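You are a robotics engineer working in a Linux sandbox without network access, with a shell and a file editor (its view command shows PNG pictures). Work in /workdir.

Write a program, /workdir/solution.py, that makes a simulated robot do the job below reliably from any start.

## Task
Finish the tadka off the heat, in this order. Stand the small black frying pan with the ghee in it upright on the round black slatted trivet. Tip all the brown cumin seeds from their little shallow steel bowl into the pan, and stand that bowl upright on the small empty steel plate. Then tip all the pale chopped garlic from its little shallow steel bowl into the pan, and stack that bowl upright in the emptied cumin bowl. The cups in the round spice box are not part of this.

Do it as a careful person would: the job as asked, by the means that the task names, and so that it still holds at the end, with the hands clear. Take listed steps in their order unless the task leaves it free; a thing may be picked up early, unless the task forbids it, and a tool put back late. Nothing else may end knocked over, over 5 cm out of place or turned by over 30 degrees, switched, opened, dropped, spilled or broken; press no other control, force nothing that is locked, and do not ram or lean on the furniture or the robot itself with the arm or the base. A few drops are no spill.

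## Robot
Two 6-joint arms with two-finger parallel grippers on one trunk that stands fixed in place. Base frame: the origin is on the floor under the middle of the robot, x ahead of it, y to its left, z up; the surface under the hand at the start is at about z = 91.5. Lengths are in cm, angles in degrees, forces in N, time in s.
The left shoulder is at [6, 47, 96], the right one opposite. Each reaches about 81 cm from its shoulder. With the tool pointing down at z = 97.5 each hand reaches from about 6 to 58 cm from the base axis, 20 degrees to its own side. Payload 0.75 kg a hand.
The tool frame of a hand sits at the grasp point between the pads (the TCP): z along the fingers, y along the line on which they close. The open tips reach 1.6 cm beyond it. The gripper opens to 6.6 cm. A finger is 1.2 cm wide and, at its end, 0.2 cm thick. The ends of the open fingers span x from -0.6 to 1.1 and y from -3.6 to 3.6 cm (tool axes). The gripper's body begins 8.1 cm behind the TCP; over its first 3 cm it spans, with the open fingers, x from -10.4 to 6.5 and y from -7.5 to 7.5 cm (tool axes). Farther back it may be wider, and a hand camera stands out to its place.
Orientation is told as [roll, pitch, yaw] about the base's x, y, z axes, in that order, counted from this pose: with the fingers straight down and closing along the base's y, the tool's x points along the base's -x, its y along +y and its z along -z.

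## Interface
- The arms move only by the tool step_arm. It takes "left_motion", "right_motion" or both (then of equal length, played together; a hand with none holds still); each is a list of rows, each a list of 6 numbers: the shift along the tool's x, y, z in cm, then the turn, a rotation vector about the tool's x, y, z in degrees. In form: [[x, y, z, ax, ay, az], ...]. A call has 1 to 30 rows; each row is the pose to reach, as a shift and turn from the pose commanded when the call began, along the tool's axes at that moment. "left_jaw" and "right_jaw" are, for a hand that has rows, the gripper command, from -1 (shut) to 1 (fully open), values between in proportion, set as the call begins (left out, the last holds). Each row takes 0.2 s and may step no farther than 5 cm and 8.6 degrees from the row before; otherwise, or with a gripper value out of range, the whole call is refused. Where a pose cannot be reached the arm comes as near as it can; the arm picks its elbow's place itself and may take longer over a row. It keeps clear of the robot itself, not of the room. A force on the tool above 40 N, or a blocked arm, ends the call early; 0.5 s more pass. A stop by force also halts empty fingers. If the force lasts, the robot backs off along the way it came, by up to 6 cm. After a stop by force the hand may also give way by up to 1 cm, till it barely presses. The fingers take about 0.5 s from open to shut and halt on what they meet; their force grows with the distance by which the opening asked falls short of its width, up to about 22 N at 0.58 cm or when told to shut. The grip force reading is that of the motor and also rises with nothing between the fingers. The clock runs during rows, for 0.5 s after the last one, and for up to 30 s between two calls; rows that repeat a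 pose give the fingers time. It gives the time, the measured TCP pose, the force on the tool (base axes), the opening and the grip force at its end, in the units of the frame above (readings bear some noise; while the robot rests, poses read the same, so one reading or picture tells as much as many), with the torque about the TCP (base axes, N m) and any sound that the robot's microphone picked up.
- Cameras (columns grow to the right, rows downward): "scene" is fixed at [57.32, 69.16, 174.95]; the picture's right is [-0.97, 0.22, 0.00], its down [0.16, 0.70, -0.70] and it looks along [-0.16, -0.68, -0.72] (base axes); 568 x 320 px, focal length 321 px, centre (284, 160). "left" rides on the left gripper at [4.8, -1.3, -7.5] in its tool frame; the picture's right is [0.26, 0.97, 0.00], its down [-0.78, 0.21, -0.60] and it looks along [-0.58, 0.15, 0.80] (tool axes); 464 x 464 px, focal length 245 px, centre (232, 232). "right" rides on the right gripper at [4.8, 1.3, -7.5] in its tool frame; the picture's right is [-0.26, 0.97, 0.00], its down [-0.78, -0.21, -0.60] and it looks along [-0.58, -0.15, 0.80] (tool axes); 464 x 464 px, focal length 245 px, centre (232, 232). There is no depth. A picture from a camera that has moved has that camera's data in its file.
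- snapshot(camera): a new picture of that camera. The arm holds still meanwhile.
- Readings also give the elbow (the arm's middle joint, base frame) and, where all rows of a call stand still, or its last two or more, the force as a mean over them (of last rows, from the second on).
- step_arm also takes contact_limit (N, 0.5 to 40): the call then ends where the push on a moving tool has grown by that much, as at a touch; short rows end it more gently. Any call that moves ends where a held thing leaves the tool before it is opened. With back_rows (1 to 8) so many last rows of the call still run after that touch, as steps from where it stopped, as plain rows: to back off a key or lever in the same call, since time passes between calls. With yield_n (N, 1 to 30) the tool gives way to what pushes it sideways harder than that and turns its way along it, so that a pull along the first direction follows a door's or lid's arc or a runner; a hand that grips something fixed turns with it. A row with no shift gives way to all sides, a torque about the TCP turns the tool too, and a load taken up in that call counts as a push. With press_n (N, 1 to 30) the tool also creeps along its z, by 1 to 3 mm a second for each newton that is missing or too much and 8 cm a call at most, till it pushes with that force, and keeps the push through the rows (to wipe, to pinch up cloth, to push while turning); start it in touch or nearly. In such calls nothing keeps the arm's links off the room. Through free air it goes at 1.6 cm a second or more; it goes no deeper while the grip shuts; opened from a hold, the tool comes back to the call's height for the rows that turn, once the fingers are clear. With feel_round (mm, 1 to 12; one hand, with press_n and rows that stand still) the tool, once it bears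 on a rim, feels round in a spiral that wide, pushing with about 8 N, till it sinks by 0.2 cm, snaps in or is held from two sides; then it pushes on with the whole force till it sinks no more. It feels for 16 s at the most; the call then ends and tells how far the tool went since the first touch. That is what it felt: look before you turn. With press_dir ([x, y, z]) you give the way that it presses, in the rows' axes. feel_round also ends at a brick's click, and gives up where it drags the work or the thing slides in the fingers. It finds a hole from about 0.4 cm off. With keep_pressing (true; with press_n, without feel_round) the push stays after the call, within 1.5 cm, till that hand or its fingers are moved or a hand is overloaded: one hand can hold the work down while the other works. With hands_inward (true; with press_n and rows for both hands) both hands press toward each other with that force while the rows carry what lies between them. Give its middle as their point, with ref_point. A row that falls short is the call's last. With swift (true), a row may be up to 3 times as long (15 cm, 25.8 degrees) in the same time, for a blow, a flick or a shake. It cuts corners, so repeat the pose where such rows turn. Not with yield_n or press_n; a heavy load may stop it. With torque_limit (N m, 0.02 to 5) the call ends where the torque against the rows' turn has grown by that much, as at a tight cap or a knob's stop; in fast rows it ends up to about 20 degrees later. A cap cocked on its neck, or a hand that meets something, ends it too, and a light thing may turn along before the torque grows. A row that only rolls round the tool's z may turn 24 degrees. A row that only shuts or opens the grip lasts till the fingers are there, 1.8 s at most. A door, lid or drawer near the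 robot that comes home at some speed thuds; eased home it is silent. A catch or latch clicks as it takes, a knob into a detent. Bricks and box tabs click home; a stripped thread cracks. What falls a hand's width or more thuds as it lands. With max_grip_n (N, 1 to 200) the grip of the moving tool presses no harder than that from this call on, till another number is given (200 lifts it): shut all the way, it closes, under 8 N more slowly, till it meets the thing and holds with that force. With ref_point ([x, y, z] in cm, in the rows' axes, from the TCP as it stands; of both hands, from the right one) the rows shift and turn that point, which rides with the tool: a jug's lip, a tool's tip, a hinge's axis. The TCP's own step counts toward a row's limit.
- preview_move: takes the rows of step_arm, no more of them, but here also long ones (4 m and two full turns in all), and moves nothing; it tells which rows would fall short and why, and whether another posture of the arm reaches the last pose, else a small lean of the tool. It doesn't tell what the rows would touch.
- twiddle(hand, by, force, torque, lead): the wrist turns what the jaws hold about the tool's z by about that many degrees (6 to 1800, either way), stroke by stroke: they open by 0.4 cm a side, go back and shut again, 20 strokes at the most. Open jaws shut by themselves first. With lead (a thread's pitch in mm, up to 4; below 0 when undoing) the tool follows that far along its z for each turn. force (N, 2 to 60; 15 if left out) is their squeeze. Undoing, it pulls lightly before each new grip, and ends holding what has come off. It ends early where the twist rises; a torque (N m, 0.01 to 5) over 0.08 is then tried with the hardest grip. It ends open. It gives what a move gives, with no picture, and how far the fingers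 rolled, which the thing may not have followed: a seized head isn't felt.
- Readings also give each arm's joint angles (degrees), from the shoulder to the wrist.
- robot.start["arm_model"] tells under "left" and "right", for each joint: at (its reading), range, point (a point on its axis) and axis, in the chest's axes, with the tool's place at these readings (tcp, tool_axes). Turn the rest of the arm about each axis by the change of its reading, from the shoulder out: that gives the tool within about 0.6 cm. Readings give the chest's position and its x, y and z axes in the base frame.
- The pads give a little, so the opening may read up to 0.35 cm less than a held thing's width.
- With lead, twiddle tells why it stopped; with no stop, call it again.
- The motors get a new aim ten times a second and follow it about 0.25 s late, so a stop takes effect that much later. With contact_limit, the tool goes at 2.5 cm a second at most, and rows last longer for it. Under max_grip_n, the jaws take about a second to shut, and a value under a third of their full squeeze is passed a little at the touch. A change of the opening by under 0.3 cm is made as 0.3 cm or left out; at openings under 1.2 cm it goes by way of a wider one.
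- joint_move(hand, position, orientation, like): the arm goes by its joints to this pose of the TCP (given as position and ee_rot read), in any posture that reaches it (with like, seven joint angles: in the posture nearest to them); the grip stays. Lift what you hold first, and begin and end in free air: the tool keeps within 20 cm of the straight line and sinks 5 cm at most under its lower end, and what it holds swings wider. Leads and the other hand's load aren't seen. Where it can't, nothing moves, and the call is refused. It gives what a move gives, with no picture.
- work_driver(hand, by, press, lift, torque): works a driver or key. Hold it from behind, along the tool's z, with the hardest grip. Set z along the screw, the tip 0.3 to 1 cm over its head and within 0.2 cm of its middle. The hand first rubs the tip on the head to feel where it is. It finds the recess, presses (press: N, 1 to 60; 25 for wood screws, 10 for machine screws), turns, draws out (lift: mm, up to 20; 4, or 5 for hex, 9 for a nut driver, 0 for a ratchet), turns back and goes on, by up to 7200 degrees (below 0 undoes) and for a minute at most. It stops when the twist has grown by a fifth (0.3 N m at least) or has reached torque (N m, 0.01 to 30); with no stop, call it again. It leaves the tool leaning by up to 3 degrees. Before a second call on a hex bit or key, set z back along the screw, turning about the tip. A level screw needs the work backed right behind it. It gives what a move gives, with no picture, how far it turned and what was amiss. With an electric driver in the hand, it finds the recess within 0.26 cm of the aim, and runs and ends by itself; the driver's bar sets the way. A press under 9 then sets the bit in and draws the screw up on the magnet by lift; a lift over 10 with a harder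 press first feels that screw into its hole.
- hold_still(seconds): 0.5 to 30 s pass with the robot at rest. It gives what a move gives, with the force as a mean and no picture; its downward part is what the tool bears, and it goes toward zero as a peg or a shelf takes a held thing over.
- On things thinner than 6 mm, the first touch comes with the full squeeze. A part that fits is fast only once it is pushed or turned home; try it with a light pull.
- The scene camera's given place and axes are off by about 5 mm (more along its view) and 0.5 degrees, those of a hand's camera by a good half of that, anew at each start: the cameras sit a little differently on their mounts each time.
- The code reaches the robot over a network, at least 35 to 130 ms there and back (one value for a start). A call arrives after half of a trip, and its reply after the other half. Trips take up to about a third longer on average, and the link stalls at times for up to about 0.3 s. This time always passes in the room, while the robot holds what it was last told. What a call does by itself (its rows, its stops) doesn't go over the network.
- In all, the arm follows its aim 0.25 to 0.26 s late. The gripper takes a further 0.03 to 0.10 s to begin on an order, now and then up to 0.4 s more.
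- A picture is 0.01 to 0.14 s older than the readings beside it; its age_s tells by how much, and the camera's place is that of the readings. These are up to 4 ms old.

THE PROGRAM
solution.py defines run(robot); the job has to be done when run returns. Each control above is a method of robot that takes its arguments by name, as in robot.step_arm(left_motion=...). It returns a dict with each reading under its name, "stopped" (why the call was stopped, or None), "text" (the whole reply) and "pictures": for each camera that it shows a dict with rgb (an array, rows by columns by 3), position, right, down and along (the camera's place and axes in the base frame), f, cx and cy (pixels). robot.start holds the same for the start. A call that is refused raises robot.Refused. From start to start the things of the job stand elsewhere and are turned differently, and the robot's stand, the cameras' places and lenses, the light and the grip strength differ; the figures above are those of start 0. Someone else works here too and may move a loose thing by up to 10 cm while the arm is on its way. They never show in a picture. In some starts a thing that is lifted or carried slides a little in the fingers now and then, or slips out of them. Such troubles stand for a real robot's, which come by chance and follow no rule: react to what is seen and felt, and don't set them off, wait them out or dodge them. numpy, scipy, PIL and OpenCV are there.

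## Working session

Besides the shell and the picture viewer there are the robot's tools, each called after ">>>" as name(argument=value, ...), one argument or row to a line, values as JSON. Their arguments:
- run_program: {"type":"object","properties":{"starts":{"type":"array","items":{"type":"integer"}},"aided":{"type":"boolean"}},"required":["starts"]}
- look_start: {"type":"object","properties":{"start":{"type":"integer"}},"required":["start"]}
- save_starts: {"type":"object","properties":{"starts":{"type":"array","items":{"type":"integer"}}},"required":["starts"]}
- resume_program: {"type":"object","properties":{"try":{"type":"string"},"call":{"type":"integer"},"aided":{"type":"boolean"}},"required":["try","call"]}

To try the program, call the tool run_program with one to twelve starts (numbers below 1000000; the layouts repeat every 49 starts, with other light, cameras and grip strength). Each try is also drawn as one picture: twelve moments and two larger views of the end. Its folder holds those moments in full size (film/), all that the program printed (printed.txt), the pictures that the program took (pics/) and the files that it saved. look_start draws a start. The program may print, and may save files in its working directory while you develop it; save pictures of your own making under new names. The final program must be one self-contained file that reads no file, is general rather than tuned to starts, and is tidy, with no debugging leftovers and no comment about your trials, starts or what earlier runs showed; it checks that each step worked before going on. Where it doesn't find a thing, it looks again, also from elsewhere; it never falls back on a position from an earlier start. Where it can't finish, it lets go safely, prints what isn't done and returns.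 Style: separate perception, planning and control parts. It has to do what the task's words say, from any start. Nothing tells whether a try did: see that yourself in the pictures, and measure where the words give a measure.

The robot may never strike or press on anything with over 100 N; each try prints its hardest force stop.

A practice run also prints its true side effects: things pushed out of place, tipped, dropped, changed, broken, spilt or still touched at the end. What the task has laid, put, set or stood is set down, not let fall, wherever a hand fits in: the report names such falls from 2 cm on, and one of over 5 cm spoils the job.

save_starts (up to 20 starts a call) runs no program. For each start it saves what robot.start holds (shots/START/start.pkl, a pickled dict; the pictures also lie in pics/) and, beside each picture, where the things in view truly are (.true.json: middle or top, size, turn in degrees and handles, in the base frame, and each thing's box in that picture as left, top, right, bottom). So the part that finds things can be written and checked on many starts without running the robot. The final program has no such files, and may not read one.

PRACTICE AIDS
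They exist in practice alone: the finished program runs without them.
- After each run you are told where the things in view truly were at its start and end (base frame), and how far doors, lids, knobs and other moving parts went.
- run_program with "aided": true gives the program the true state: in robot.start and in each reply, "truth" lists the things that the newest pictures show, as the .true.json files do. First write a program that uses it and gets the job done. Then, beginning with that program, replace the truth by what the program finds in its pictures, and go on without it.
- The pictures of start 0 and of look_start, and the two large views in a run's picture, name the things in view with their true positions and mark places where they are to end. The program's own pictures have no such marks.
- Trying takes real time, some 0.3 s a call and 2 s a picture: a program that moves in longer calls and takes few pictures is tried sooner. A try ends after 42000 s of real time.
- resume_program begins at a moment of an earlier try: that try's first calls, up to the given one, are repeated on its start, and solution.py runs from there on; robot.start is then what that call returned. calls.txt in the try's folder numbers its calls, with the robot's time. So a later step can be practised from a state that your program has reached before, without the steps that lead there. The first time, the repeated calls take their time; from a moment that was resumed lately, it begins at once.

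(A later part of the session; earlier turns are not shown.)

>>> run_program(
  starts=[24,29,14,33,6,9,11,15,17,18,21,22],
  aided=true,
)

```text
start 24: the program ran to its end; ended at 101 s after 69 calls; force stops 4, the hardest at 41 N; side effects: none; picture: runs/022_start24/film.png
truly, at the start (base frame, cm): small frying pan middle [72.2, 24.3, 95.7], turned 96.0 degrees; trivet middle [43.6, 8.4, 92.4], turned -100.0 degrees; cumin bowl middle [48.9, -25.4, 92.6], turned 17.0 degrees; chilli plate middle [48.0, -11.0, 92.3], turned -90.0 degrees; garlic bowl middle [52.8, 24.2, 92.6], turned -25.0 degrees; front left knob middle [63.1, 47.2, 93.2], turned to 0.0 degrees (shut 0.0, open 180.0); back left knob middle [63.1, 40.7, 93.2], turned to 0.0 degrees (shut 0.0, open 180.0); back right knob middle [63.1, 34.2, 93.2], turned to 0.0 degrees (shut 0.0, open 180.0); garam masala cup middle [66.8, -50.1, 93.7], turned -90.0 degrees; front right knob middle [63.1, 27.7, 93.2], turned to 0.0 degrees (shut 0.0, open 180.0)
truly, at the end (base frame, cm): small frying pan middle [67.5, 21.4, 95.7], turned 150.0 degrees; trivet middle [43.6, 8.4, 92.4], turned -100.0 degrees; cumin bowl middle [48.9, -25.4, 92.6], turned 17.0 degrees; chilli plate middle [48.0, -11.0, 92.3], turned -90.0 degrees; garlic bowl middle [52.8, 24.2, 92.6], turned -25.0 degrees; second left drawer unit drawer middle [55.2, 103.0, 63.6], slid to 0.0 (shut 0.0, open 47.5); left pan cupboard door middle [35.4, 56.3, 51.1], turned to 0.0 degrees (shut 0.0, open 108.0); garam masala cup middle [66.8, -50.1, 93.7], turned -90.0 degrees
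truly, parts that move: front left knob turns from 0 (shut) to 180 (open) degrees: 0 at the start, 0 to 0 on the way, 0 at the end; back left knob turns from 0 (shut) to 180 (open) degrees: 0 at the start, 0 to 0 on the way, 0 at the end; back right knob turns from 0 (shut) to 180 (open) degrees: 0 at the start, 0 to 0 on the way, 0 at the end; front right knob turns from 0 (shut) to 180 (open) degrees: 0 at the start, 0 to 4.3 on the way, 4.3 at the end; front right coil turns from 0 (shut) to 100 (open) degrees: -0 at the start, -0 to -0 on the way, -0 at the end; front left coil turns from 0 (shut) to 100 (open) degrees: -0 at the start, -0 to -0 on the way, -0 at the end; back right coil turns from 0 (shut) to 100 (open) degrees: -0 at the start, -0 to -0 on the way, -0 at the end; left pan cupboard door turns from 0 (shut) to 108 (open) degrees: 0 at the start, 0 to 0 on the way, 0 at the end
Setback: a finger has come down on the pan's handle
Setback: the trivet is not where it was
Setback: the left arm was stopped: stopped in row 22 (left hand): the force on the tool passed its limit at 41 N (the readings are from after the stop); the commanded pose is now the measured one
Setback: the left arm was stopped: stopped in row 11 (left hand): the force on the tool passed its limit at 40 N (the readings are from after the stop); the commanded pose is now the measured one
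Setback: the left arm was stopped: stopped in row 4 (left hand): the force on the tool passed its limit at 40 N (the readings are from after the stop); the commanded pose is now the measured one
Setback: the left arm was stopped: stopped in row 4 (left hand): the force on the tool passed its limit at 40 N (the readings are from after the stop); the commanded pose is now the measured one
Not done: find the things
Not done: stand the pan on the trivet
Not done: tip the cumin into the pan
Not done: stand the cumin bowl on the plate
Not done: tip the garlic into the pan
Not done: stack the garlic bowl in the cumin bowl

start 29: the program ran to its end; ended at 327 s after 212 calls; force stops 0; side effects: none; picture: runs/022_start29/film.png
truly, at the start (base frame, cm): small frying pan middle [72.2, 24.3, 95.7], turned 95.0 degrees; trivet middle [42.3, 2.7, 92.4], turned -90.0 degrees; cumin bowl middle [54.9, -35.4, 92.6], turned -24.0 degrees; chilli plate middle [43.2, -19.8, 92.3], turned 80.0 degrees; garlic bowl middle [39.8, 28.8, 92.6], turned -70.0 degrees; front left knob middle [63.1, 47.2, 93.2], turned to 0.0 degrees (shut 0.0, open 180.0); back left knob middle [63.1, 40.7, 93.2], turned to 0.0 degrees (shut 0.0, open 180.0); back right knob middle [63.1, 34.2, 93.2], turned to 0.0 degrees (shut 0.0, open 180.0); front right knob middle [63.1, 27.7, 93.2], turned to 0.0 degrees (shut 0.0, open 180.0)
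truly, at the end (base frame, cm): small frying pan middle [39.2, 8.9, 95.8], turned 123.0 degrees; trivet middle [42.7, 3.0, 92.4], turned -93.0 degrees; cumin bowl middle [43.3, -19.8, 93.0], turned -1.0 degrees; chilli plate middle [43.2, -19.8, 92.3], turned 80.0 degrees; garlic bowl middle [43.4, -19.8, 94.7], turned -96.0 degrees; front left knob middle [63.1, 47.2, 93.2], turned to 0.0 degrees (shut 0.0, open 180.0); back left knob middle [63.1, 40.7, 93.2], turned to 0.0 degrees (shut 0.0, open 180.0); back right knob middle [63.1, 34.2, 93.2], turned to 0.0 degrees (shut 0.0, open 180.0); front right knob middle [63.1, 27.7, 93.2], turned to 0.0 degrees (shut 0.0, open 180.0)
truly, parts that move: front left knob turns from 0 (shut) to 180 (open) degrees: 0 at the start, 0 to 0 on the way, 0 at the end; back left knob turns from 0 (shut) to 180 (open) degrees: 0 at the start, 0 to 0 on the way, 0 at the end; back right knob turns from 0 (shut) to 180 (open) degrees: 0 at the start, 0 to 0 on the way, 0 at the end; front right knob turns from 0 (shut) to 180 (open) degrees: 0 at the start, 0 to 0 on the way, 0 at the end; front right coil turns from 0 (shut) to 100 (open) degrees: -0 at the start, -0 to -0 on the way, -0 at the end; front left coil turns from 0 (shut) to 100 (open) degrees: -0 at the start, -0 to -0 on the way, -0 at the end; back right coil turns from 0 (shut) to 100 (open) degrees: -0 at the start, -0 to -0 on the way, -0 at the end; right pan cupboard door turns from 0 (shut) to 108 (open) degrees: 0 at the start, 0 to 0 on the way, 0 at the end

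start 14: the program ran to its end; ended at 264 s after 173 calls; force stops 0; side effects: none; picture: runs/022_start14/film.png
truly, at the start (base frame, cm): small frying pan middle [62.2, 24.3, 95.7], turned 96.0 degrees; trivet middle [31.3, 9.9, 92.4], turned 180.0 degrees; cumin bowl middle [40.3, -35.8, 92.6], turned -5.0 degrees; chilli plate middle [31.1, -10.5, 92.3], turned -9.0 degrees; garlic bowl middle [39.0, 34.3, 92.6], turned 56.0 degrees; front left knob middle [53.1, 47.2, 93.2], turned to 0.0 degrees (shut 0.0, open 180.0); back left knob middle [53.1, 40.7, 93.2], turned to 0.0 degrees (shut 0.0, open 180.0); back right knob middle [53.1, 34.2, 93.2], turned to 0.0 degrees (shut 0.0, open 180.0); garam masala cup middle [56.8, -50.1, 93.7], turned -90.0 degrees; front right knob middle [53.1, 27.7, 93.2], turned to 0.0 degrees (shut 0.0, open 180.0); salt cup middle [58.7, -56.2, 93.7], turned -90.0 degrees; ground coriander cup middle [61.1, -45.4, 93.7], turned -90.0 degrees; measuring teaspoon middle [57.0, -32.1, 91.7], turned -152.0 degrees; spare spice cup middle [63.0, -51.5, 93.7], turned -90.0 degrees; round spice box middle [63.0, -51.5, 94.3], turned -90.0 degrees; top right drawer unit pan drawer middle [45.1, -48.0, 77.8], slid to 0.0 (shut 0.0, open 47.5)
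truly, at the end (base frame, cm): small frying pan middle [29.9, 16.6, 95.8], turned 100.0 degrees; trivet middle [30.7, 9.9, 92.4], turned -177.0 degrees; cumin bowl middle [31.3, -10.4, 93.0], turned 41.0 degrees; chilli plate middle [31.1, -10.5, 92.3], turned -9.0 degrees; garlic bowl middle [31.3, -10.4, 94.8], turned -73.0 degrees; front left knob middle [53.1, 47.2, 93.2], turned to 0.0 degrees (shut 0.0, open 180.0); back left knob middle [53.1, 40.7, 93.2], turned to 0.0 degrees (shut 0.0, open 180.0); garam masala cup middle [56.8, -50.1, 93.7], turned -90.0 degrees; back right knob middle [53.1, 34.2, 93.2], turned to 0.0 degrees (shut 0.0, open 180.0); salt cup middle [58.7, -56.2, 93.7], turned -90.0 degrees; ground coriander cup middle [61.1, -45.4, 93.7], turned -90.0 degrees; front right knob middle [53.1, 27.7, 93.2], turned to 0.0 degrees (shut 0.0, open 180.0); measuring teaspoon middle [57.0, -32.1, 91.7], turned -152.0 degrees; spare spice cup middle [63.0, -51.5, 93.7], turned -90.0 degrees; round spice box middle [63.0, -51.5, 94.3], turned -90.0 degrees; top right drawer unit pan drawer middle [45.1, -48.0, 77.8], slid to 0.0 (shut 0.0, open 47.5)
truly, parts that move: front left knob turns from 0 (shut) to 180 (open) degrees: 0 at the start, 0 to 0 on the way, 0 at the end; back left knob turns from 0 (shut) to 180 (open) degrees: 0 at the start, 0 to 0 on the way, 0 at the end; back right knob turns from 0 (shut) to 180 (open) degrees: 0 at the start, 0 to 0 on the way, 0 at the end; front right knob turns from 0 (shut) to 180 (open) degrees: 0 at the start, 0 to 0 on the way, 0 at the end; top right drawer unit pan drawer slides from 0 (shut) to 475 (open) mm: 0 at the start, 0 to 0 on the way, 0 at the end; front right coil turns from 0 (shut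) to 100 (open) degrees: -0 at the start, -0 to -0 on the way, -0 at the end; front left coil turns from 0 (shut) to 100 (open) degrees: -0 at the start, -0 to -0 on the way, -0 at the end; back right coil turns from 0 (shut) to 100 (open) degrees: -0 at the start, -0 to -0 on the way, -0 at the end

start 33: the program ran to its end; ended at 453 s after 321 calls; force stops 2, the hardest at 40 N; side effects: none; picture: runs/022_start33/film.png
truly, at the start (base frame, cm): small frying pan middle [72.2, 24.3, 95.7], turned 96.0 degrees; trivet middle [48.2, 11.4, 92.4], turned 5.0 degrees; cumin bowl middle [43.9, -27.9, 92.6], turned 123.0 degrees; chilli plate middle [49.0, -11.2, 92.3], turned 163.0 degrees; garlic bowl middle [51.2, 28.7, 92.6], turned -24.0 degrees; front left knob middle [63.1, 47.2, 93.2], turned to 0.0 degrees (shut 0.0, open 180.0); back left knob middle [63.1, 40.7, 93.2], turned to 0.0 degrees (shut 0.0, open 180.0); back right knob middle [63.1, 34.2, 93.2], turned to 0.0 degrees (shut 0.0, open 180.0); garam masala cup middle [66.8, -50.1, 93.7], turned -90.0 degrees; front right knob middle [63.1, 27.7, 93.2], turned to 0.0 degrees (shut 0.0, open 180.0)
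truly, at the end (base frame, cm): small frying pan middle [44.2, 16.6, 95.8], turned 127.0 degrees; trivet middle [48.2, 11.4, 92.4], turned 5.0 degrees; cumin bowl middle [48.8, -11.3, 93.0], turned 140.0 degrees; chilli plate middle [49.0, -11.2, 92.3], turned 163.0 degrees; garlic bowl middle [48.8, -11.3, 94.7], turned -67.0 degrees; front left knob middle [63.1, 47.2, 93.2], turned to 0.0 degrees (shut 0.0, open 180.0); back left knob middle [63.1, 40.7, 93.2], turned to 0.0 degrees (shut 0.0, open 180.0); back right knob middle [63.1, 34.2, 93.2], turned to 0.0 degrees (shut 0.0, open 180.0); garam masala cup middle [66.8, -50.1, 93.7], turned -90.0 degrees; front right knob middle [63.1, 27.7, 93.2], turned to 0.0 degrees (shut 0.0, open 180.0)
truly, parts that move: front left knob turns from 0 (shut) to 180 (open) degrees: 0 at the start, 0 to 0 on the way, 0 at the end; back left knob turns from 0 (shut) to 180 (open) degrees: 0 at the start, 0 to 0 on the way, 0 at the end; back right knob turns from 0 (shut) to 180 (open) degrees: 0 at the start, 0 to 0 on the way, 0 at the end; front right knob turns from 0 (shut) to 180 (open) degrees: 0 at the start, 0 to 0 on the way, 0 at the end; front right coil turns from 0 (shut) to 100 (open) degrees: -0 at the start, -0 to -0 on the way, -0 at the end; front left coil turns from 0 (shut) to 100 (open) degrees: -0 at the start, -0 to -0 on the way, -0 at the end; back right coil turns from 0 (shut) to 100 (open) degrees: -0 at the start, -0 to -0 on the way, -0 at the end; top right drawer unit pan drawer slides from 0 (shut) to 475 (open) mm: 0 at the start, 0 to 0 on the way, 0 at the end

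start 6: the program ran to its end; ended at 396 s after 266 calls; force stops 0; side effects: none; picture: runs/022_start6/film.png
truly, at the start (base frame, cm): small frying pan middle [62.2, 14.3, 95.7], turned 96.0 degrees; trivet middle [40.0, 1.4, 92.5], turned -86.0 degrees; cumin bowl middle [45.9, -18.3, 92.6], turned -59.0 degrees; chilli plate middle [28.7, -32.6, 92.3], turned 160.0 degrees; garlic bowl middle [30.5, 23.0, 92.6], turned 80.0 degrees; front left knob middle [53.1, 37.2, 93.2], turned to 0.0 degrees (shut 0.0, open 180.0); back left knob middle [53.1, 30.7, 93.2], turned to 0.0 degrees (shut 0.0, open 180.0); quarter teaspoon middle [56.0, -37.1, 91.6], turned -158.0 degrees; measuring teaspoon middle [57.0, -42.1, 91.7], turned -152.0 degrees; garam masala cup middle [56.8, -60.1, 93.7], turned -90.0 degrees; ground coriander cup middle [61.1, -55.4, 93.7], turned -90.0 degrees; back right knob middle [53.1, 24.2, 93.2], turned to 0.0 degrees (shut 0.0, open 180.0); salt cup middle [58.7, -66.2, 93.7], turned -90.0 degrees; dal pot middle [66.5, 48.5, 97.6], turned -28.0 degrees; top right drawer unit pan drawer middle [45.1, -58.0, 77.8], slid to 0.0 (shut 0.0, open 47.5); spare spice cup middle [63.0, -61.5, 93.7], turned -90.0 degrees
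truly, at the end (base frame, cm): small frying pan middle [40.5, 8.1, 95.9], turned 88.0 degrees; trivet middle [40.1, 1.4, 92.5], turned -86.0 degrees; cumin bowl middle [28.5, -33.2, 93.0], turned -64.0 degrees; chilli plate middle [28.7, -32.6, 92.3], turned 160.0 degrees; garlic bowl middle [28.5, -33.2, 94.8], turned 53.0 degrees; back left knob middle [53.1, 30.7, 93.2], turned to 0.0 degrees (shut 0.0, open 180.0); quarter teaspoon middle [56.0, -37.1, 91.6], turned -158.0 degrees; measuring teaspoon middle [57.0, -42.1, 91.7], turned -152.0 degrees; garam masala cup middle [56.8, -60.1, 93.7], turned -90.0 degrees; back right knob middle [53.1, 24.2, 93.2], turned to 0.0 degrees (shut 0.0, open 180.0); ground coriander cup middle [61.1, -55.4, 93.7], turned -90.0 degrees; salt cup middle [58.7, -66.2, 93.7], turned -90.0 degrees; top right drawer unit pan drawer middle [45.1, -58.0, 77.8], slid to 0.0 (shut 0.0, open 47.5); spare spice cup middle [63.0, -61.5, 93.7], turned -90.0 degrees; round spice box middle [63.0, -61.5, 94.3], turned -90.0 degrees; front right knob middle [53.1, 17.7, 93.2], turned to 0.0 degrees (shut 0.0, open 180.0)
truly, parts that move: front left knob turns from 0 (shut) to 180 (open) degrees: 0 at the start, 0 to 0 on the way, 0 at the end; back left knob turns from 0 (shut) to 180 (open) degrees: 0 at the start, 0 to 0 on the way, 0 at the end; back right knob turns from 0 (shut) to 180 (open) degrees: 0 at the start, 0 to 0 on the way, 0 at the end; top right drawer unit pan drawer slides from 0 (shut) to 475 (open) mm: 0 at the start, 0 to 0 on the way, 0 at the end; front right knob turns from 0 (shut) to 180 (open) degrees: 0 at the start, 0 to 0 on the way, 0 at the end; front right coil turns from 0 (shut) to 100 (open) degrees: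 -0 at the start, -0 to -0 on the way, -0 at the end; front left coil turns from 0 (shut) to 100 (open) degrees: -0 at the start, -0 to -0 on the way, -0 at the end; back right coil turns from 0 (shut) to 100 (open) degrees: -0 at the start, -0 to -0 on the way, -0 at the end

start 9: the program ran to its end; ended at 292 s after 190 calls; force stops 0; side effects: none; picture: runs/022_start9/film.png
truly, at the start (base frame, cm): small frying pan middle [62.2, 24.3, 95.7], turned 96.0 degrees; trivet middle [32.8, 9.3, 92.4], turned 88.0 degrees; cumin bowl middle [44.1, -19.9, 92.6], turned -102.0 degrees; chilli plate middle [29.9, -13.2, 92.3], turned 70.0 degrees; garlic bowl middle [30.1, 26.2, 92.6], turned 52.0 degrees; front left knob middle [53.1, 47.2, 93.2], turned to 0.0 degrees (shut 0.0, open 180.0); back left knob middle [53.1, 40.7, 93.2], turned to 0.0 degrees (shut 0.0, open 180.0); back right knob middle [53.1, 34.2, 93.2], turned to 0.0 degrees (shut 0.0, open 180.0); garam masala cup middle [56.8, -50.1, 93.7], turned -90.0 degrees; salt cup middle [58.7, -56.2, 93.7], turned -90.0 degrees; front right knob middle [53.1, 27.7, 93.2], turned to 0.0 degrees (shut 0.0, open 180.0); ground coriander cup middle [61.1, -45.4, 93.7], turned -90.0 degrees; spare spice cup middle [63.0, -51.5, 93.7], turned -90.0 degrees; round spice box middle [63.0, -51.5, 94.3], turned -90.0 degrees; quarter teaspoon middle [56.0, -27.1, 91.6], turned -158.0 degrees; top right drawer unit pan drawer middle [45.1, -48.0, 77.8], slid to 0.0 (shut 0.0, open 47.5)
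truly, at the end (base frame, cm): small frying pan middle [35.6, 15.7, 95.8], turned 61.0 degrees; trivet middle [32.4, 9.5, 92.4], turned 90.0 degrees; cumin bowl middle [30.2, -13.4, 93.0], turned -76.0 degrees; chilli plate middle [29.9, -13.2, 92.3], turned 70.0 degrees; garlic bowl middle [30.2, -13.4, 94.7], turned 16.0 degrees; front left knob middle [53.1, 47.2, 93.2], turned to 0.0 degrees (shut 0.0, open 180.0); back left knob middle [53.1, 40.7, 93.2], turned to 0.0 degrees (shut 0.0, open 180.0); garam masala cup middle [56.8, -50.1, 93.7], turned -90.0 degrees; back right knob middle [53.1, 34.2, 93.2], turned to 0.0 degrees (shut 0.0, open 180.0); salt cup middle [58.7, -56.2, 93.7], turned -90.0 degrees; ground coriander cup middle [61.1, -45.4, 93.7], turned -90.0 degrees; front right knob middle [53.1, 27.7, 93.2], turned to 0.0 degrees (shut 0.0, open 180.0); spare spice cup middle [63.0, -51.5, 93.7], turned -90.0 degrees; round spice box middle [63.0, -51.5, 94.3], turned -90.0 degrees; quarter teaspoon middle [56.0, -27.1, 91.6], turned -158.0 degrees; top right drawer unit pan drawer middle [45.1, -48.0, 77.8], slid to 0.0 (shut 0.0, open 47.5)
truly, parts that move: front left knob turns from 0 (shut) to 180 (open) degrees: 0 at the start, 0 to 0 on the way, 0 at the end; back left knob turns from 0 (shut) to 180 (open) degrees: 0 at the start, 0 to 0 on the way, 0 at the end; back right knob turns from 0 (shut) to 180 (open) degrees: 0 at the start, 0 to 0 on the way, 0 at the end; front right knob turns from 0 (shut) to 180 (open) degrees: 0 at the start, 0 to 0 on the way, 0 at the end; top right drawer unit pan drawer slides from 0 (shut) to 475 (open) mm: 0 at the start, 0 to 0 on the way, 0 at the end; front right coil turns from 0 (shut)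 to 100 (open) degrees: -0 at the start, -0 to -0 on the way, -0 at the end; front left coil turns from 0 (shut) to 100 (open) degrees: -0 at the start, -0 to -0 on the way, -0 at the end; back right coil turns from 0 (shut) to 100 (open) degrees: -0 at the start, -0 to -0 on the way, -0 at the end
Setback: the garlic bowl is out of the left hand's reach

start 11: the program ran to its end; ended at 294 s after 201 calls; force stops 0; side effects: none; picture: runs/022_start11/film.png
truly, at the start (base frame, cm): small frying pan middle [62.2, 14.3, 95.7], turned 95.0 degrees; trivet middle [38.5, -1.0, 92.4], turned -10.0 degrees; cumin bowl middle [41.4, -35.2, 92.6], turned -156.0 degrees; chilli plate middle [41.6, -20.5, 92.3], turned -87.0 degrees; garlic bowl middle [30.4, 23.9, 92.6], turned 60.0 degrees; front left knob middle [53.1, 37.2, 93.2], turned to 0.0 degrees (shut 0.0, open 180.0); back left knob middle [53.1, 30.7, 93.2], turned to 0.0 degrees (shut 0.0, open 180.0); back right knob middle [53.1, 24.2, 93.2], turned to 0.0 degrees (shut 0.0, open 180.0); dal pot middle [66.5, 48.5, 97.6], turned -28.0 degrees; front left coil middle [66.5, 48.7, 92.8], turned to -0.0 degrees (shut 0.0, open 100.0); front right knob middle [53.1, 17.7, 93.2], turned to 0.0 degrees (shut 0.0, open 180.0); large drip bowl middle [66.5, 48.5, 90.8], turned -90.0 degrees
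truly, at the end (base frame, cm): small frying pan middle [38.6, 7.0, 95.8], turned 105.0 degrees; trivet middle [38.5, -1.0, 92.4], turned -10.0 degrees; cumin bowl middle [41.8, -20.7, 93.0], turned -128.0 degrees; chilli plate middle [41.6, -20.5, 92.3], turned -87.0 degrees; garlic bowl middle [41.9, -20.7, 94.7], turned 37.0 degrees; front left knob middle [53.1, 37.2, 93.2], turned to 0.0 degrees (shut 0.0, open 180.0); back left knob middle [53.1, 30.7, 93.2], turned to 0.0 degrees (shut 0.0, open 180.0); back right knob middle [53.1, 24.2, 93.2], turned to 0.0 degrees (shut 0.0, open 180.0); dal pot middle [66.5, 48.5, 97.6], turned -28.0 degrees; front left coil middle [66.5, 48.7, 92.8], turned to -0.0 degrees (shut 0.0, open 100.0); front right knob middle [53.1, 17.7, 93.2], turned to 0.0 degrees (shut 0.0, open 180.0); large drip bowl middle [66.5, 48.5, 90.8], turned -90.0 degrees
truly, parts that move: front left knob turns from 0 (shut) to 180 (open) degrees: 0 at the start, 0 to 0 on the way, 0 at the end; back left knob turns from 0 (shut) to 180 (open) degrees: 0 at the start, 0 to 0 on the way, 0 at the end; back right knob turns from 0 (shut) to 180 (open) degrees: 0 at the start, 0 to 0 on the way, 0 at the end; front left coil turns from 0 (shut) to 100 (open) degrees: -0 at the start, -0 to -0 on the way, -0 at the end; front right knob turns from 0 (shut) to 180 (open) degrees: 0 at the start, 0 to 0 on the way, 0 at the end; front right coil turns from 0 (shut) to 100 (open) degrees: -0 at the start, -0 to -0 on the way, -0 at the end; back right coil turns from 0 (shut) to 100 (open) degrees: -0 at the start, -0 to -0 on the way, -0 at the end; top right drawer unit pan drawer slides from 0 (shut) to 475 (open) mm: 0 at the start, 0 to 0 on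 the way, 0 at the end

start 15: the program ran to its end; ended at 307 s after 202 calls; force stops 0; side effects: none; picture: runs/022_start15/film.png
truly, at the start (base frame, cm): small frying pan middle [62.2, 19.3, 95.7], turned 96.0 degrees; trivet middle [34.3, 6.0, 92.4], turned 119.0 degrees; cumin bowl middle [41.0, -31.9, 92.6], turned -95.0 degrees; chilli plate middle [39.2, -16.8, 92.3], turned -73.0 degrees; garlic bowl middle [44.6, 30.2, 92.6], turned -9.0 degrees; front left knob middle [53.1, 42.2, 93.2], turned to 0.0 degrees (shut 0.0, open 180.0); back left knob middle [53.1, 35.7, 93.2], turned to 0.0 degrees (shut 0.0, open 180.0); garam masala cup middle [56.8, -55.1, 93.7], turned -90.0 degrees; back right knob middle [53.1, 29.2, 93.2], turned to 0.0 degrees (shut 0.0, open 180.0); measuring teaspoon middle [57.0, -37.1, 91.7], turned -152.0 degrees; quarter teaspoon middle [56.0, -32.1, 91.6], turned -158.0 degrees; ground coriander cup middle [61.1, -50.4, 93.7], turned -90.0 degrees; salt cup middle [58.7, -61.2, 93.7], turned -90.0 degrees; front right knob middle [53.1, 22.7, 93.2], turned to 0.0 degrees (shut 0.0, open 180.0); spare spice cup middle [63.0, -56.5, 93.7], turned -90.0 degrees; round spice box middle [63.0, -56.5, 94.3], turned -90.0 degrees
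truly, at the end (base frame, cm): small frying pan middle [32.3, 12.2, 95.8], turned 103.0 degrees; trivet middle [34.2, 6.0, 92.4], turned 120.0 degrees; cumin bowl middle [39.6, -16.6, 93.0], turned -69.0 degrees; chilli plate middle [39.2, -16.8, 92.3], turned -73.0 degrees; garlic bowl middle [39.6, -16.5, 94.8], turned -57.0 degrees; front left knob middle [53.1, 42.2, 93.2], turned to 0.0 degrees (shut 0.0, open 180.0); back left knob middle [53.1, 35.7, 93.2], turned to 0.0 degrees (shut 0.0, open 180.0); garam masala cup middle [56.8, -55.1, 93.7], turned -90.0 degrees; back right knob middle [53.1, 29.2, 93.2], turned to 0.0 degrees (shut 0.0, open 180.0); measuring teaspoon middle [57.0, -37.1, 91.7], turned -152.0 degrees; quarter teaspoon middle [56.0, -32.1, 91.6], turned -158.0 degrees; ground coriander cup middle [61.1, -50.4, 93.7], turned -90.0 degrees; salt cup middle [58.7, -61.2, 93.7], turned -90.0 degrees; front right knob middle [53.1, 22.7, 93.2], turned to 0.0 degrees (shut 0.0, open 180.0); spare spice cup middle [63.0, -56.5, 93.7], turned -90.0 degrees; dal pot middle [66.5, 53.5, 97.6], turned -28.0 degrees
truly, parts that move: front left knob turns from 0 (shut) to 180 (open) degrees: 0 at the start, 0 to 0 on the way, 0 at the end; back left knob turns from 0 (shut) to 180 (open) degrees: 0 at the start, 0 to 0 on the way, 0 at the end; back right knob turns from 0 (shut) to 180 (open) degrees: 0 at the start, 0 to 0 on the way, 0 at the end; front right knob turns from 0 (shut) to 180 (open) degrees: 0 at the start, 0 to 0 on the way, 0 at the end; front right coil turns from 0 (shut) to 100 (open) degrees: -0 at the start, -0 to -0 on the way, -0 at the end; back right coil turns from 0 (shut) to 100 (open) degrees: -0 at the start,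 -0 to -0 on the way, -0 at the end; front left coil turns from 0 (shut) to 100 (open) degrees: -0 at the start, -0 to -0 on the way, -0 at the end; top right drawer unit pan drawer slides from 0 (shut) to 475 (open) mm: 0 at the start, 0 to 0 on the way, 0 at the end

start 17: the program ran to its end; ended at 307 s after 204 calls; force stops 0; side effects: none; picture: runs/022_start17/film.png
truly, at the start (base frame, cm): small frying pan middle [67.2, 19.3, 95.7], turned 96.0 degrees; trivet middle [39.6, 6.5, 92.4], turned -53.0 degrees; cumin bowl middle [46.5, -33.0, 92.6], turned 92.0 degrees; chilli plate middle [43.0, -16.0, 92.3], turned -90.0 degrees; garlic bowl middle [47.8, 31.2, 92.6], turned 71.0 degrees; front left knob middle [58.1, 42.2, 93.2], turned to 0.0 degrees (shut 0.0, open 180.0); back left knob middle [58.1, 35.7, 93.2], turned to 0.0 degrees (shut 0.0, open 180.0); garam masala cup middle [61.8, -55.1, 93.7], turned -90.0 degrees; back right knob middle [58.1, 29.2, 93.2], turned to 0.0 degrees (shut 0.0, open 180.0); measuring teaspoon middle [62.0, -37.1, 91.7], turned -152.0 degrees; quarter teaspoon middle [61.0, -32.1, 91.6], turned -158.0 degrees; ground coriander cup middle [66.1, -50.4, 93.7], turned -90.0 degrees; salt cup middle [63.7, -61.2, 93.7], turned -90.0 degrees; top right drawer unit pan drawer middle [50.1, -53.0, 77.8], slid to 0.0 (shut 0.0, open 47.5); front right knob middle [58.1, 22.7, 93.2], turned to 0.0 degrees (shut 0.0, open 180.0)
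truly, at the end (base frame, cm): small frying pan middle [36.3, 12.7, 95.8], turned 122.0 degrees; trivet middle [40.0, 6.8, 92.4], turned -56.0 degrees; cumin bowl middle [42.5, -15.7, 93.0], turned 125.0 degrees; chilli plate middle [43.0, -16.0, 92.3], turned -90.0 degrees; garlic bowl middle [42.5, -15.7, 94.7], turned 45.0 degrees; front left knob middle [58.1, 42.2, 93.2], turned to 0.0 degrees (shut 0.0, open 180.0); back left knob middle [58.1, 35.7, 93.2], turned to 0.0 degrees (shut 0.0, open 180.0); garam masala cup middle [61.8, -55.1, 93.7], turned -90.0 degrees; back right knob middle [58.1, 29.2, 93.2], turned to 0.0 degrees (shut 0.0, open 180.0); measuring teaspoon middle [62.0, -37.1, 91.7], turned -152.0 degrees; quarter teaspoon middle [61.0, -32.1, 91.6], turned -158.0 degrees; ground coriander cup middle [66.1, -50.4, 93.7], turned -90.0 degrees; salt cup middle [63.7, -61.2, 93.7], turned -90.0 degrees; top right drawer unit pan drawer middle [50.1, -53.0, 77.8], slid to 0.0 (shut 0.0, open 47.5); front right knob middle [58.1, 22.7, 93.2], turned to 0.0 degrees (shut 0.0, open 180.0)
truly, parts that move: front left knob turns from 0 (shut) to 180 (open) degrees: 0 at the start, 0 to 0 on the way, 0 at the end; back left knob turns from 0 (shut) to 180 (open) degrees: 0 at the start, 0 to 0 on the way, 0 at the end; back right knob turns from 0 (shut) to 180 (open) degrees: 0 at the start, 0 to 0 on the way, 0 at the end; top right drawer unit pan drawer slides from 0 (shut) to 475 (open) mm: 0 at the start, 0 to 0 on the way, 0 at the end; front right knob turns from 0 (shut) to 180 (open) degrees: 0 at the start, 0 to 0 on the way, 0 at the end; front right coil turns from 0 (shut) to 100 (open) degrees: -0 at the start, -0 to -0 on the way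, -0 at the end; front left coil turns from 0 (shut) to 100 (open) degrees: -0 at the start, -0 to -0 on the way, -0 at the end; back right coil turns from 0 (shut) to 100 (open) degrees: -0 at the start, -0 to -0 on the way, -0 at the end

start 18: the program ran to its end; ended at 345 s after 223 calls; force stops 0; side effects: none; picture: runs/022_start18/film.png
truly, at the start (base frame, cm): small frying pan middle [62.2, 24.3, 95.7], turned 96.0 degrees; trivet middle [37.5, 10.9, 92.4], turned -122.0 degrees; cumin bowl middle [36.8, -33.4, 92.6], turned -175.0 degrees; chilli plate middle [30.3, -16.9, 92.3], turned -79.0 degrees; garlic bowl middle [41.5, 32.1, 92.6], turned -45.0 degrees; front left knob middle [53.1, 47.2, 93.2], turned to 0.0 degrees (shut 0.0, open 180.0); back left knob middle [53.1, 40.7, 93.2], turned to 0.0 degrees (shut 0.0, open 180.0); back right knob middle [53.1, 34.2, 93.2], turned to 0.0 degrees (shut 0.0, open 180.0); garam masala cup middle [56.8, -50.1, 93.7], turned -90.0 degrees; salt cup middle [58.7, -56.2, 93.7], turned -90.0 degrees; front right knob middle [53.1, 27.7, 93.2], turned to 0.0 degrees (shut 0.0, open 180.0); ground coriander cup middle [61.1, -45.4, 93.7], turned -90.0 degrees; measuring teaspoon middle [57.0, -32.1, 91.7], turned -152.0 degrees; spare spice cup middle [63.0, -51.5, 93.7], turned -90.0 degrees; round spice box middle [63.0, -51.5, 94.3], turned -90.0 degrees; quarter teaspoon middle [56.0, -27.1, 91.6], turned -158.0 degrees
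truly, at the end (base frame, cm): small frying pan middle [37.4, 18.5, 95.8], turned 96.0 degrees; trivet middle [37.5, 10.9, 92.4], turned -122.0 degrees; cumin bowl middle [29.9, -16.2, 93.0], turned -119.0 degrees; chilli plate middle [30.3, -16.9, 92.3], turned -80.0 degrees; garlic bowl middle [29.9, -16.2, 94.7], turned -34.0 degrees; front left knob middle [53.1, 47.2, 93.2], turned to 0.0 degrees (shut 0.0, open 180.0); back left knob middle [53.1, 40.7, 93.2], turned to 0.0 degrees (shut 0.0, open 180.0); back right knob middle [53.1, 34.2, 93.2], turned to 0.0 degrees (shut 0.0, open 180.0); garam masala cup middle [56.8, -50.1, 93.7], turned -90.0 degrees; front right knob middle [53.1, 27.7, 93.2], turned to 0.0 degrees (shut 0.0, open 180.0); salt cup middle [58.7, -56.2, 93.7], turned -90.0 degrees; ground coriander cup middle [61.1, -45.4, 93.7], turned -90.0 degrees; measuring teaspoon middle [57.0, -32.1, 91.7], turned -152.0 degrees; spare spice cup middle [63.0, -51.5, 93.7], turned -90.0 degrees; round spice box middle [63.0, -51.5, 94.3], turned -90.0 degrees; quarter teaspoon middle [56.0, -27.1, 91.6], turned -158.0 degrees
truly, parts that move: front left knob turns from 0 (shut) to 180 (open) degrees: 0 at the start, 0 to 0 on the way, 0 at the end; back left knob turns from 0 (shut) to 180 (open) degrees: 0 at the start, 0 to 0 on the way, 0 at the end; back right knob turns from 0 (shut) to 180 (open) degrees: 0 at the start, 0 to 0 on the way, 0 at the end; front right knob turns from 0 (shut) to 180 (open) degrees: 0 at the start, 0 to 0 on the way, 0 at the end; front right coil turns from 0 (shut) to 100 (open) degrees: -0 at the start, -0 to -0 on the way, -0 at the end; front left coil turns from 0 (shut) to 100 (open) degrees: -0 at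 the start, -0 to -0 on the way, -0 at the end; back right coil turns from 0 (shut) to 100 (open) degrees: -0 at the start, -0 to -0 on the way, -0 at the end; top right drawer unit pan drawer slides from 0 (shut) to 475 (open) mm: 0 at the start, 0 to 0 on the way, 0 at the end

start 21: the program ran to its end; ended at 301 s after 203 calls; force stops 0; side effects: none; picture: runs/022_start21/film.png
truly, at the start (base frame, cm): small frying pan middle [62.2, 14.3, 95.7], turned 96.0 degrees; trivet middle [39.9, 3.8, 92.5], turned -160.0 degrees; cumin bowl middle [37.9, -35.8, 92.6], turned 24.0 degrees; chilli plate middle [43.3, -20.1, 92.3], turned -141.0 degrees; garlic bowl middle [44.6, 30.2, 92.6], turned -88.0 degrees; front left knob middle [53.1, 37.2, 93.2], turned to 0.0 degrees (shut 0.0, open 180.0); quarter teaspoon middle [56.0, -37.1, 91.6], turned -158.0 degrees; measuring teaspoon middle [57.0, -42.1, 91.7], turned -152.0 degrees; garam masala cup middle [56.8, -60.1, 93.7], turned -90.0 degrees; ground coriander cup middle [61.1, -55.4, 93.7], turned -90.0 degrees; back right knob middle [53.1, 24.2, 93.2], turned to 0.0 degrees (shut 0.0, open 180.0); salt cup middle [58.7, -66.2, 93.7], turned -90.0 degrees; dal pot middle [66.5, 48.5, 97.6], turned -28.0 degrees; top right drawer unit pan drawer middle [45.1, -58.0, 77.8], slid to 0.0 (shut 0.0, open 47.5); spare spice cup middle [63.0, -61.5, 93.7], turned -90.0 degrees; round spice box middle [63.0, -61.5, 94.3], turned -90.0 degrees
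truly, at the end (base frame, cm): small frying pan middle [37.6, 10.2, 95.9], turned 109.0 degrees; trivet middle [39.9, 3.8, 92.5], turned -160.0 degrees; cumin bowl middle [42.9, -19.6, 93.0], turned 50.0 degrees; chilli plate middle [43.3, -20.1, 92.3], turned -141.0 degrees; garlic bowl middle [42.9, -19.6, 94.7], turned -132.0 degrees; back left knob middle [53.1, 30.7, 93.2], turned to 0.0 degrees (shut 0.0, open 180.0); quarter teaspoon middle [56.0, -37.1, 91.6], turned -158.0 degrees; measuring teaspoon middle [57.0, -42.1, 91.7], turned -152.0 degrees; garam masala cup middle [56.8, -60.1, 93.7], turned -90.0 degrees; back right knob middle [53.1, 24.2, 93.2], turned to 0.0 degrees (shut 0.0, open 180.0); ground coriander cup middle [61.1, -55.4, 93.7], turned -90.0 degrees; dal pot middle [66.5, 48.5, 97.6], turned -28.0 degrees; salt cup middle [58.7, -66.2, 93.7], turned -90.0 degrees; front left coil middle [66.5, 48.7, 92.8], turned to -0.0 degrees (shut 0.0, open 100.0); spare spice cup middle [63.0, -61.5, 93.7], turned -90.0 degrees; top right drawer unit pan drawer middle [45.1, -58.0, 77.8], slid to 0.0 (shut 0.0, open 47.5)
truly, parts that move: front left knob turns from 0 (shut) to 180 (open) degrees: 0 at the start, 0 to 0 on the way, 0 at the end; back right knob turns from 0 (shut) to 180 (open) degrees: 0 at the start, 0 to 0 on the way, 0 at the end; top right drawer unit pan drawer slides from 0 (shut) to 475 (open) mm: 0 at the start, 0 to 0 on the way, 0 at the end; front right knob turns from 0 (shut) to 180 (open) degrees: 0 at the start, 0 to 0 on the way, 0 at the end; front right coil turns from 0 (shut) to 100 (open) degrees: -0 at the start, -0 to -0 on the way, -0 at the end; front left coil turns from 0 (shut) to 100 (open) degrees: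 -0 at the start, -0 to -0 on the way, -0 at the end; back right coil turns from 0 (shut) to 100 (open) degrees: -0 at the start, -0 to -0 on the way, -0 at the end; back left knob turns from 0 (shut) to 180 (open) degrees: 0 at the start, 0 to 0 on the way, 0 at the end

start 22: the program ran to its end; ended at 344 s after 227 calls; force stops 0; side effects: none; picture: runs/022_start22/film.png
truly, at the start (base frame, cm): small frying pan middle [67.2, 19.3, 95.7], turned 96.0 degrees; trivet middle [43.1, 6.3, 92.4], turned -21.0 degrees; cumin bowl middle [46.6, -33.4, 92.6], turned 92.0 degrees; chilli plate middle [45.0, -17.9, 92.3], turned -53.0 degrees; garlic bowl middle [47.2, 37.0, 92.6], turned 101.0 degrees; front left knob middle [58.1, 42.2, 93.2], turned to 0.0 degrees (shut 0.0, open 180.0); back left knob middle [58.1, 35.7, 93.2], turned to 0.0 degrees (shut 0.0, open 180.0); garam masala cup middle [61.8, -55.1, 93.7], turned -90.0 degrees; back right knob middle [58.1, 29.2, 93.2], turned to 0.0 degrees (shut 0.0, open 180.0); measuring teaspoon middle [62.0, -37.1, 91.7], turned -152.0 degrees; quarter teaspoon middle [61.0, -32.1, 91.6], turned -158.0 degrees; ground coriander cup middle [66.1, -50.4, 93.7], turned -90.0 degrees; salt cup middle [63.7, -61.2, 93.7], turned -90.0 degrees; top right drawer unit pan drawer middle [50.1, -53.0, 77.8], slid to 0.0 (shut 0.0, open 47.5); front right knob middle [58.1, 22.7, 93.2], turned to 0.0 degrees (shut 0.0, open 180.0)
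truly, at the end (base frame, cm): small frying pan middle [39.7, 12.1, 95.8], turned 122.0 degrees; trivet middle [43.1, 6.3, 92.4], turned -21.0 degrees; cumin bowl middle [45.2, -17.9, 93.0], turned 114.0 degrees; chilli plate middle [45.0, -17.9, 92.3], turned -53.0 degrees; garlic bowl middle [45.2, -17.9, 94.7], turned 31.0 degrees; front left knob middle [58.1, 42.2, 93.2], turned to 0.0 degrees (shut 0.0, open 180.0); back left knob middle [58.1, 35.7, 93.2], turned to 0.0 degrees (shut 0.0, open 180.0); garam masala cup middle [61.8, -55.1, 93.7], turned -90.0 degrees; back right knob middle [58.1, 29.2, 93.2], turned to 0.0 degrees (shut 0.0, open 180.0); measuring teaspoon middle [62.0, -37.1, 91.7], turned -152.0 degrees; quarter teaspoon middle [61.0, -32.1, 91.6], turned -158.0 degrees; ground coriander cup middle [66.1, -50.4, 93.7], turned -90.0 degrees; salt cup middle [63.7, -61.2, 93.7], turned -90.0 degrees; top right drawer unit pan drawer middle [50.1, -53.0, 77.8], slid to 0.0 (shut 0.0, open 47.5); front right knob middle [58.1, 22.7, 93.2], turned to 0.0 degrees (shut 0.0, open 180.0)
truly, parts that move: front left knob turns from 0 (shut) to 180 (open) degrees: 0 at the start, 0 to 0 on the way, 0 at the end; back left knob turns from 0 (shut) to 180 (open) degrees: 0 at the start, 0 to 0 on the way, 0 at the end; back right knob turns from 0 (shut) to 180 (open) degrees: 0 at the start, 0 to 0 on the way, 0 at the end; top right drawer unit pan drawer slides from 0 (shut) to 475 (open) mm: 0 at the start, 0 to 0 on the way, 0 at the end; front right knob turns from 0 (shut) to 180 (open) degrees: 0 at the start, 0 to 0 on the way, 0 at the end; front right coil turns from 0 (shut) to 100 (open) degrees: -0 at the start, -0 to -0 on the way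, -0 at the end; back right coil turns from 0 (shut) to 100 (open) degrees: -0 at the start, -0 to -0 on the way, -0 at the end; front left coil turns from 0 (shut) to 100 (open) degrees: -0 at the start, -0 to -0 on the way, -0 at the end
```

```bash
cd /workdir; cut -c1-150 runs/022_start24/dev.txt; cat runs/022_start24/calls.txt | sed -n 18,72p | cut -c1-110
```

```text
 0 move_pan
  0 inspect left trivet  (17.0,12.0,7.0)
   sight #3 trivet [44.2  9.4 92. ]@0 moved 1.2 vis 85 true [43.6  8.4 93.3] yaw -100.0 tilt 0
   sight #4 trivet [43.8  9.1 93.2]@0 moved 0.6 vis 83 true [43.6  8.4 93.3] yaw -100.0 tilt 0
   sight #5 trivet [43.5  8.8 93.4]@0 moved 0.4 vis 81 true [43.6  8.4 93.3] yaw -100.0 tilt 0
   hand_error [-2.8  1.9 -3.6] disagree 0.03
   = [43.1  8.4 93.3]@0 skew [-2.8  1.9 -3.6] h -1.08 bias [ 1.19 -0.04]
  13 inspect left pan  (14.0,9.5,5.0)
   sight #6 pan [71.7 16.8 95.5]@90 moved 1.7 vis 100 true [72.9  17.69 96.4 ] yaw 96.0 tilt 0
   sight #7 pan [71.8 16.7 96.4]@90 moved 0.2 vis 94 true [72.9  17.69 96.4 ] yaw 96.0 tilt 0
   sight #8 pan [72.5 16.6 96.2]@90 moved 0.6 vis 65 true [72.9  17.69 96.4 ] yaw 96.0 tilt 0
   hand_error [5.1 1.7 1.2] disagree 0.22
   sight #9 pan [71.8 16.7 96.4]@90 moved 0.7 vis 100 true [72.9  17.69 96.4 ] yaw 96.0 tilt 0
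   sight #10 pan [71.9 16.2 96.3]@89 moved 0.5 vis 100 true [72.9  17.69 96.4 ] yaw 96.0 tilt 0
   sight #11 pan [72.5 16.5 96.6]@90 moved 0.7 vis 65 true [72.9  17.69 96.4 ] yaw 96.0 tilt 0
   hand_error [5.3 0.9 2.6] disagree 0.27
   sight #12 pan [71.7 16.8 96.4]@90 moved 0.9 vis 100 true [72.9  17.69 96.4 ] yaw 96.0 tilt 0
   sight #13 pan [72.  16.6 96.5]@90 moved 0.3 vis 94 true [72.9  17.69 96.4 ] yaw 96.0 tilt 0
   sight #14 pan [72.5 16.5 96.3]@90 moved 0.6 vis 65 true [72.9  17.69 96.4 ] yaw 96.0 tilt 0
   hand_error [5.5 2.1 3.1] disagree 0.11
   = [72.7 16.3 96.4]@90 skew [ 2.7  3.9 -0.7] h -1.51 bias [1.46 0.37]
  34 swing left 145.79166666666666
  54 inspect left pan  (14.0,9.5,5.0)
   . l [ 63.2  21.9 108.8] err [ 0.2  -0.13  0.47] slack -0.1  None
   . l [ 63.2  21.9 108.8] err [ 0.22 -0.01 -0.81] slack -0.1  None
   . l [ 63.2  21.9 108.8] err [-0.03  0.12  0.16] slack -0.1  None
   sight #15 pan [74.4 19.  98.3]@155 moved 2.4 vis 77 true [73.26 18.07 96.4 ] yaw 150.0 tilt 0
   . l [ 65.1  23.2 104.2] err [-0.15 -0.13  0.79] slack -0.7  None
   . l [ 65.1  23.2 104.2] err [-0.    0.01 -0.82] slack -0.7  None
   . l [ 65.1  23.2 104.2] err [-0.13 -0.08  0.73] slack -0.7  None
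   sight #16 pan [74.4 18.8 95.6]@155 moved 0.2 vis 85 true [73.26 18.07 96.4 ] yaw 150.0 tilt 0
   . l [66.9 22.4 99.7] err [-0.18  0.19 -0.1 ] slack -0.6  None
   sight #17 pan [73.7 18.2 95.3]@152 moved 0.9 vis 69 true [73.26 18.07 96.4 ] yaw 150.0 tilt 0
   hand_error [-8.9 -4.8  1. ] disagree 0.07
   = [72.6 17.2 95.9]@152 skew [-6.2 -0.9  0.4] h -0.62 bias [1.46 0.37]
  64 swing left 156.16666666666666
   >> None ['left hand out of reach, approached as far as the arm can: row 3 (row 3: joint 6 at its end (1 is at the shoulder); short by 0.8 cm and 5.
   . l [63.9 20.3 99. ] err [2.29 1.81 0.53] slack -5.0  None
   >> None ['left hand out of reach, approached as far as the arm can: row 1 (row 1: joint 6 at its end (1 is at the shoulder); short by 0.5 cm and 3.
   . l [63.9 20.3 99. ] err [2.2  1.83 0.7 ] slack -5.0  None
   >> None ['left hand out of reach, approached as far as the arm can: row 1 (row 1: joint 6 at its end (1 is at the shoulder); short by 0.6 cm and 4.
   . l [63.9 20.3 99. ] err [2.07 1.98 0.75] slack -5.0  None
   >> None ['left hand out of reach, approached as far as the arm can: row 1 (row 1: joint 6 at its end (1 is at the shoulder); short by 0.6 cm and 3.
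   . l [64.7 21.8 95.4] err [1.18 0.52 4.45] slack -5.0  None
   >> None ['left hand out of reach, approached as far as the arm can: row 2 (row 2: joint 6 at its end (1 is at the shoulder); short by 0.9 cm and 4.
   . l [64.7 21.8 95.4] err [2.44 1.33 4.93] slack -5.0  None
   >> None ['left hand out of reach, approached as far as the arm can: row 6 (row 6: the arm is stretched; short by 0.8 cm and 0.0 degrees)']
   . l [ 66.8  22.5 106.2] err [ 5.11  1.95 -3.11] slack -1.1  None
   !! a finger has come down on the pan's handle
  !! a finger has come down on the pan's handle
 74 recover
 74 move_pan
  74 inspect left trivet  (17.0,12.0,7.0)
   >> None ['left hand out of reach, approached as far as the arm can: row 2 (row 2: the arm is stretched; short by 1.9 cm and 1.0 degrees)']
   . l [ 41.8  12.3 111.4] err [30.24 12.19 -8.11] slack -0.8  None
   >> None ['left hand out of reach, approached as far as the arm can: row 12 (row 12: the arm is stretched; short by 0.8 cm and 1.0 degrees)']
   . l [ 41.8  12.3 111.4] err [26.94 22.28  2.01] slack -0.0  None
   . l [ 41.8  12.3 111.4] err [ 1.65 42.5  14.57] slack -0.0  None
   >> None ['left hand out of reach, approached as far as the arm can: row 25 (row 25: joint 2 at its end (1 is at the shoulder); short by 1.3 cm and 
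   . l [ 41.8  12.3 111.4] err [-19.79  55.35 -37.07] slack 6.1  None
   none #18 trivet [43.11  8.35 93.3 ] [12.  12.   2.5]
   !! the trivet is not where it was
  !! the trivet is not where it was
 90 recover
 >> stopped in row 22 (left hand): the force on the tool passed its limit at 41 N (the readings are from after the stop); the commanded pose is now th
 95 recover
 >> stopped in row 11 (left hand): the force on the tool passed its limit at 40 N (the readings are from after the stop); the commanded pose is now th
 98 recover
 >> stopped in row 4 (left hand): the force on the tool passed its limit at 40 N (the readings are from after the stop); the commanded pose is now the
 99 recover
 >> stopped in row 4 (left hand): the force on the tool passed its limit at 40 N (the readings are from after the stop); the commanded pose is now the
 left mount [-0.02 -0.03  0.12]
 right mount [0.3  0.07 0.05]
18 25.1 s snapshot
19 26.6 s step_arm
20 26.7 s snapshot
21 28.4 s step_arm
22 28.4 s snapshot
23 30.5 s step_arm
24 30.6 s snapshot
25 32.1 s step_arm
26 32.9 s step_arm
27 33.0 s snapshot
28 34.5 s step_arm
29 34.6 s snapshot
30 36.3 s step_arm
31 37.2 s step_arm
32 39.3 s step_arm
33 40.1 s step_arm
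34 41.1 s step_arm
35 41.9 s step_arm
36 43.1 s step_arm
37 47.1 s step_arm
38 51.1 s step_arm
39 52.5 s step_arm
40 54.5 s step_arm
41 55.9 s step_arm
42 57.7 s step_arm
43 58.5 s step_arm
44 59.3 s step_arm
45 59.4 s snapshot
46 61.0 s step_arm
47 61.9 s step_arm
48 62.7 s step_arm
49 62.8 s snapshot
50 64.3 s step_arm
51 64.4 s snapshot
52 66.0 s step_arm
53 67.2 s step_arm
54 68.0 s step_arm
55 68.8 s step_arm
56 69.6 s step_arm
57 70.6 s step_arm
58 71.8 s step_arm
59 73.5 s step_arm
60 75.0 s step_arm
61 76.0 s step_arm
62 79.0 s step_arm
63 84.4 s step_arm
64 90.0 s step_arm
65 90.0 s snapshot
66 95.2 s step_arm
67 97.8 s step_arm
68 99.1 s step_arm
69 100.5 s step_arm
```

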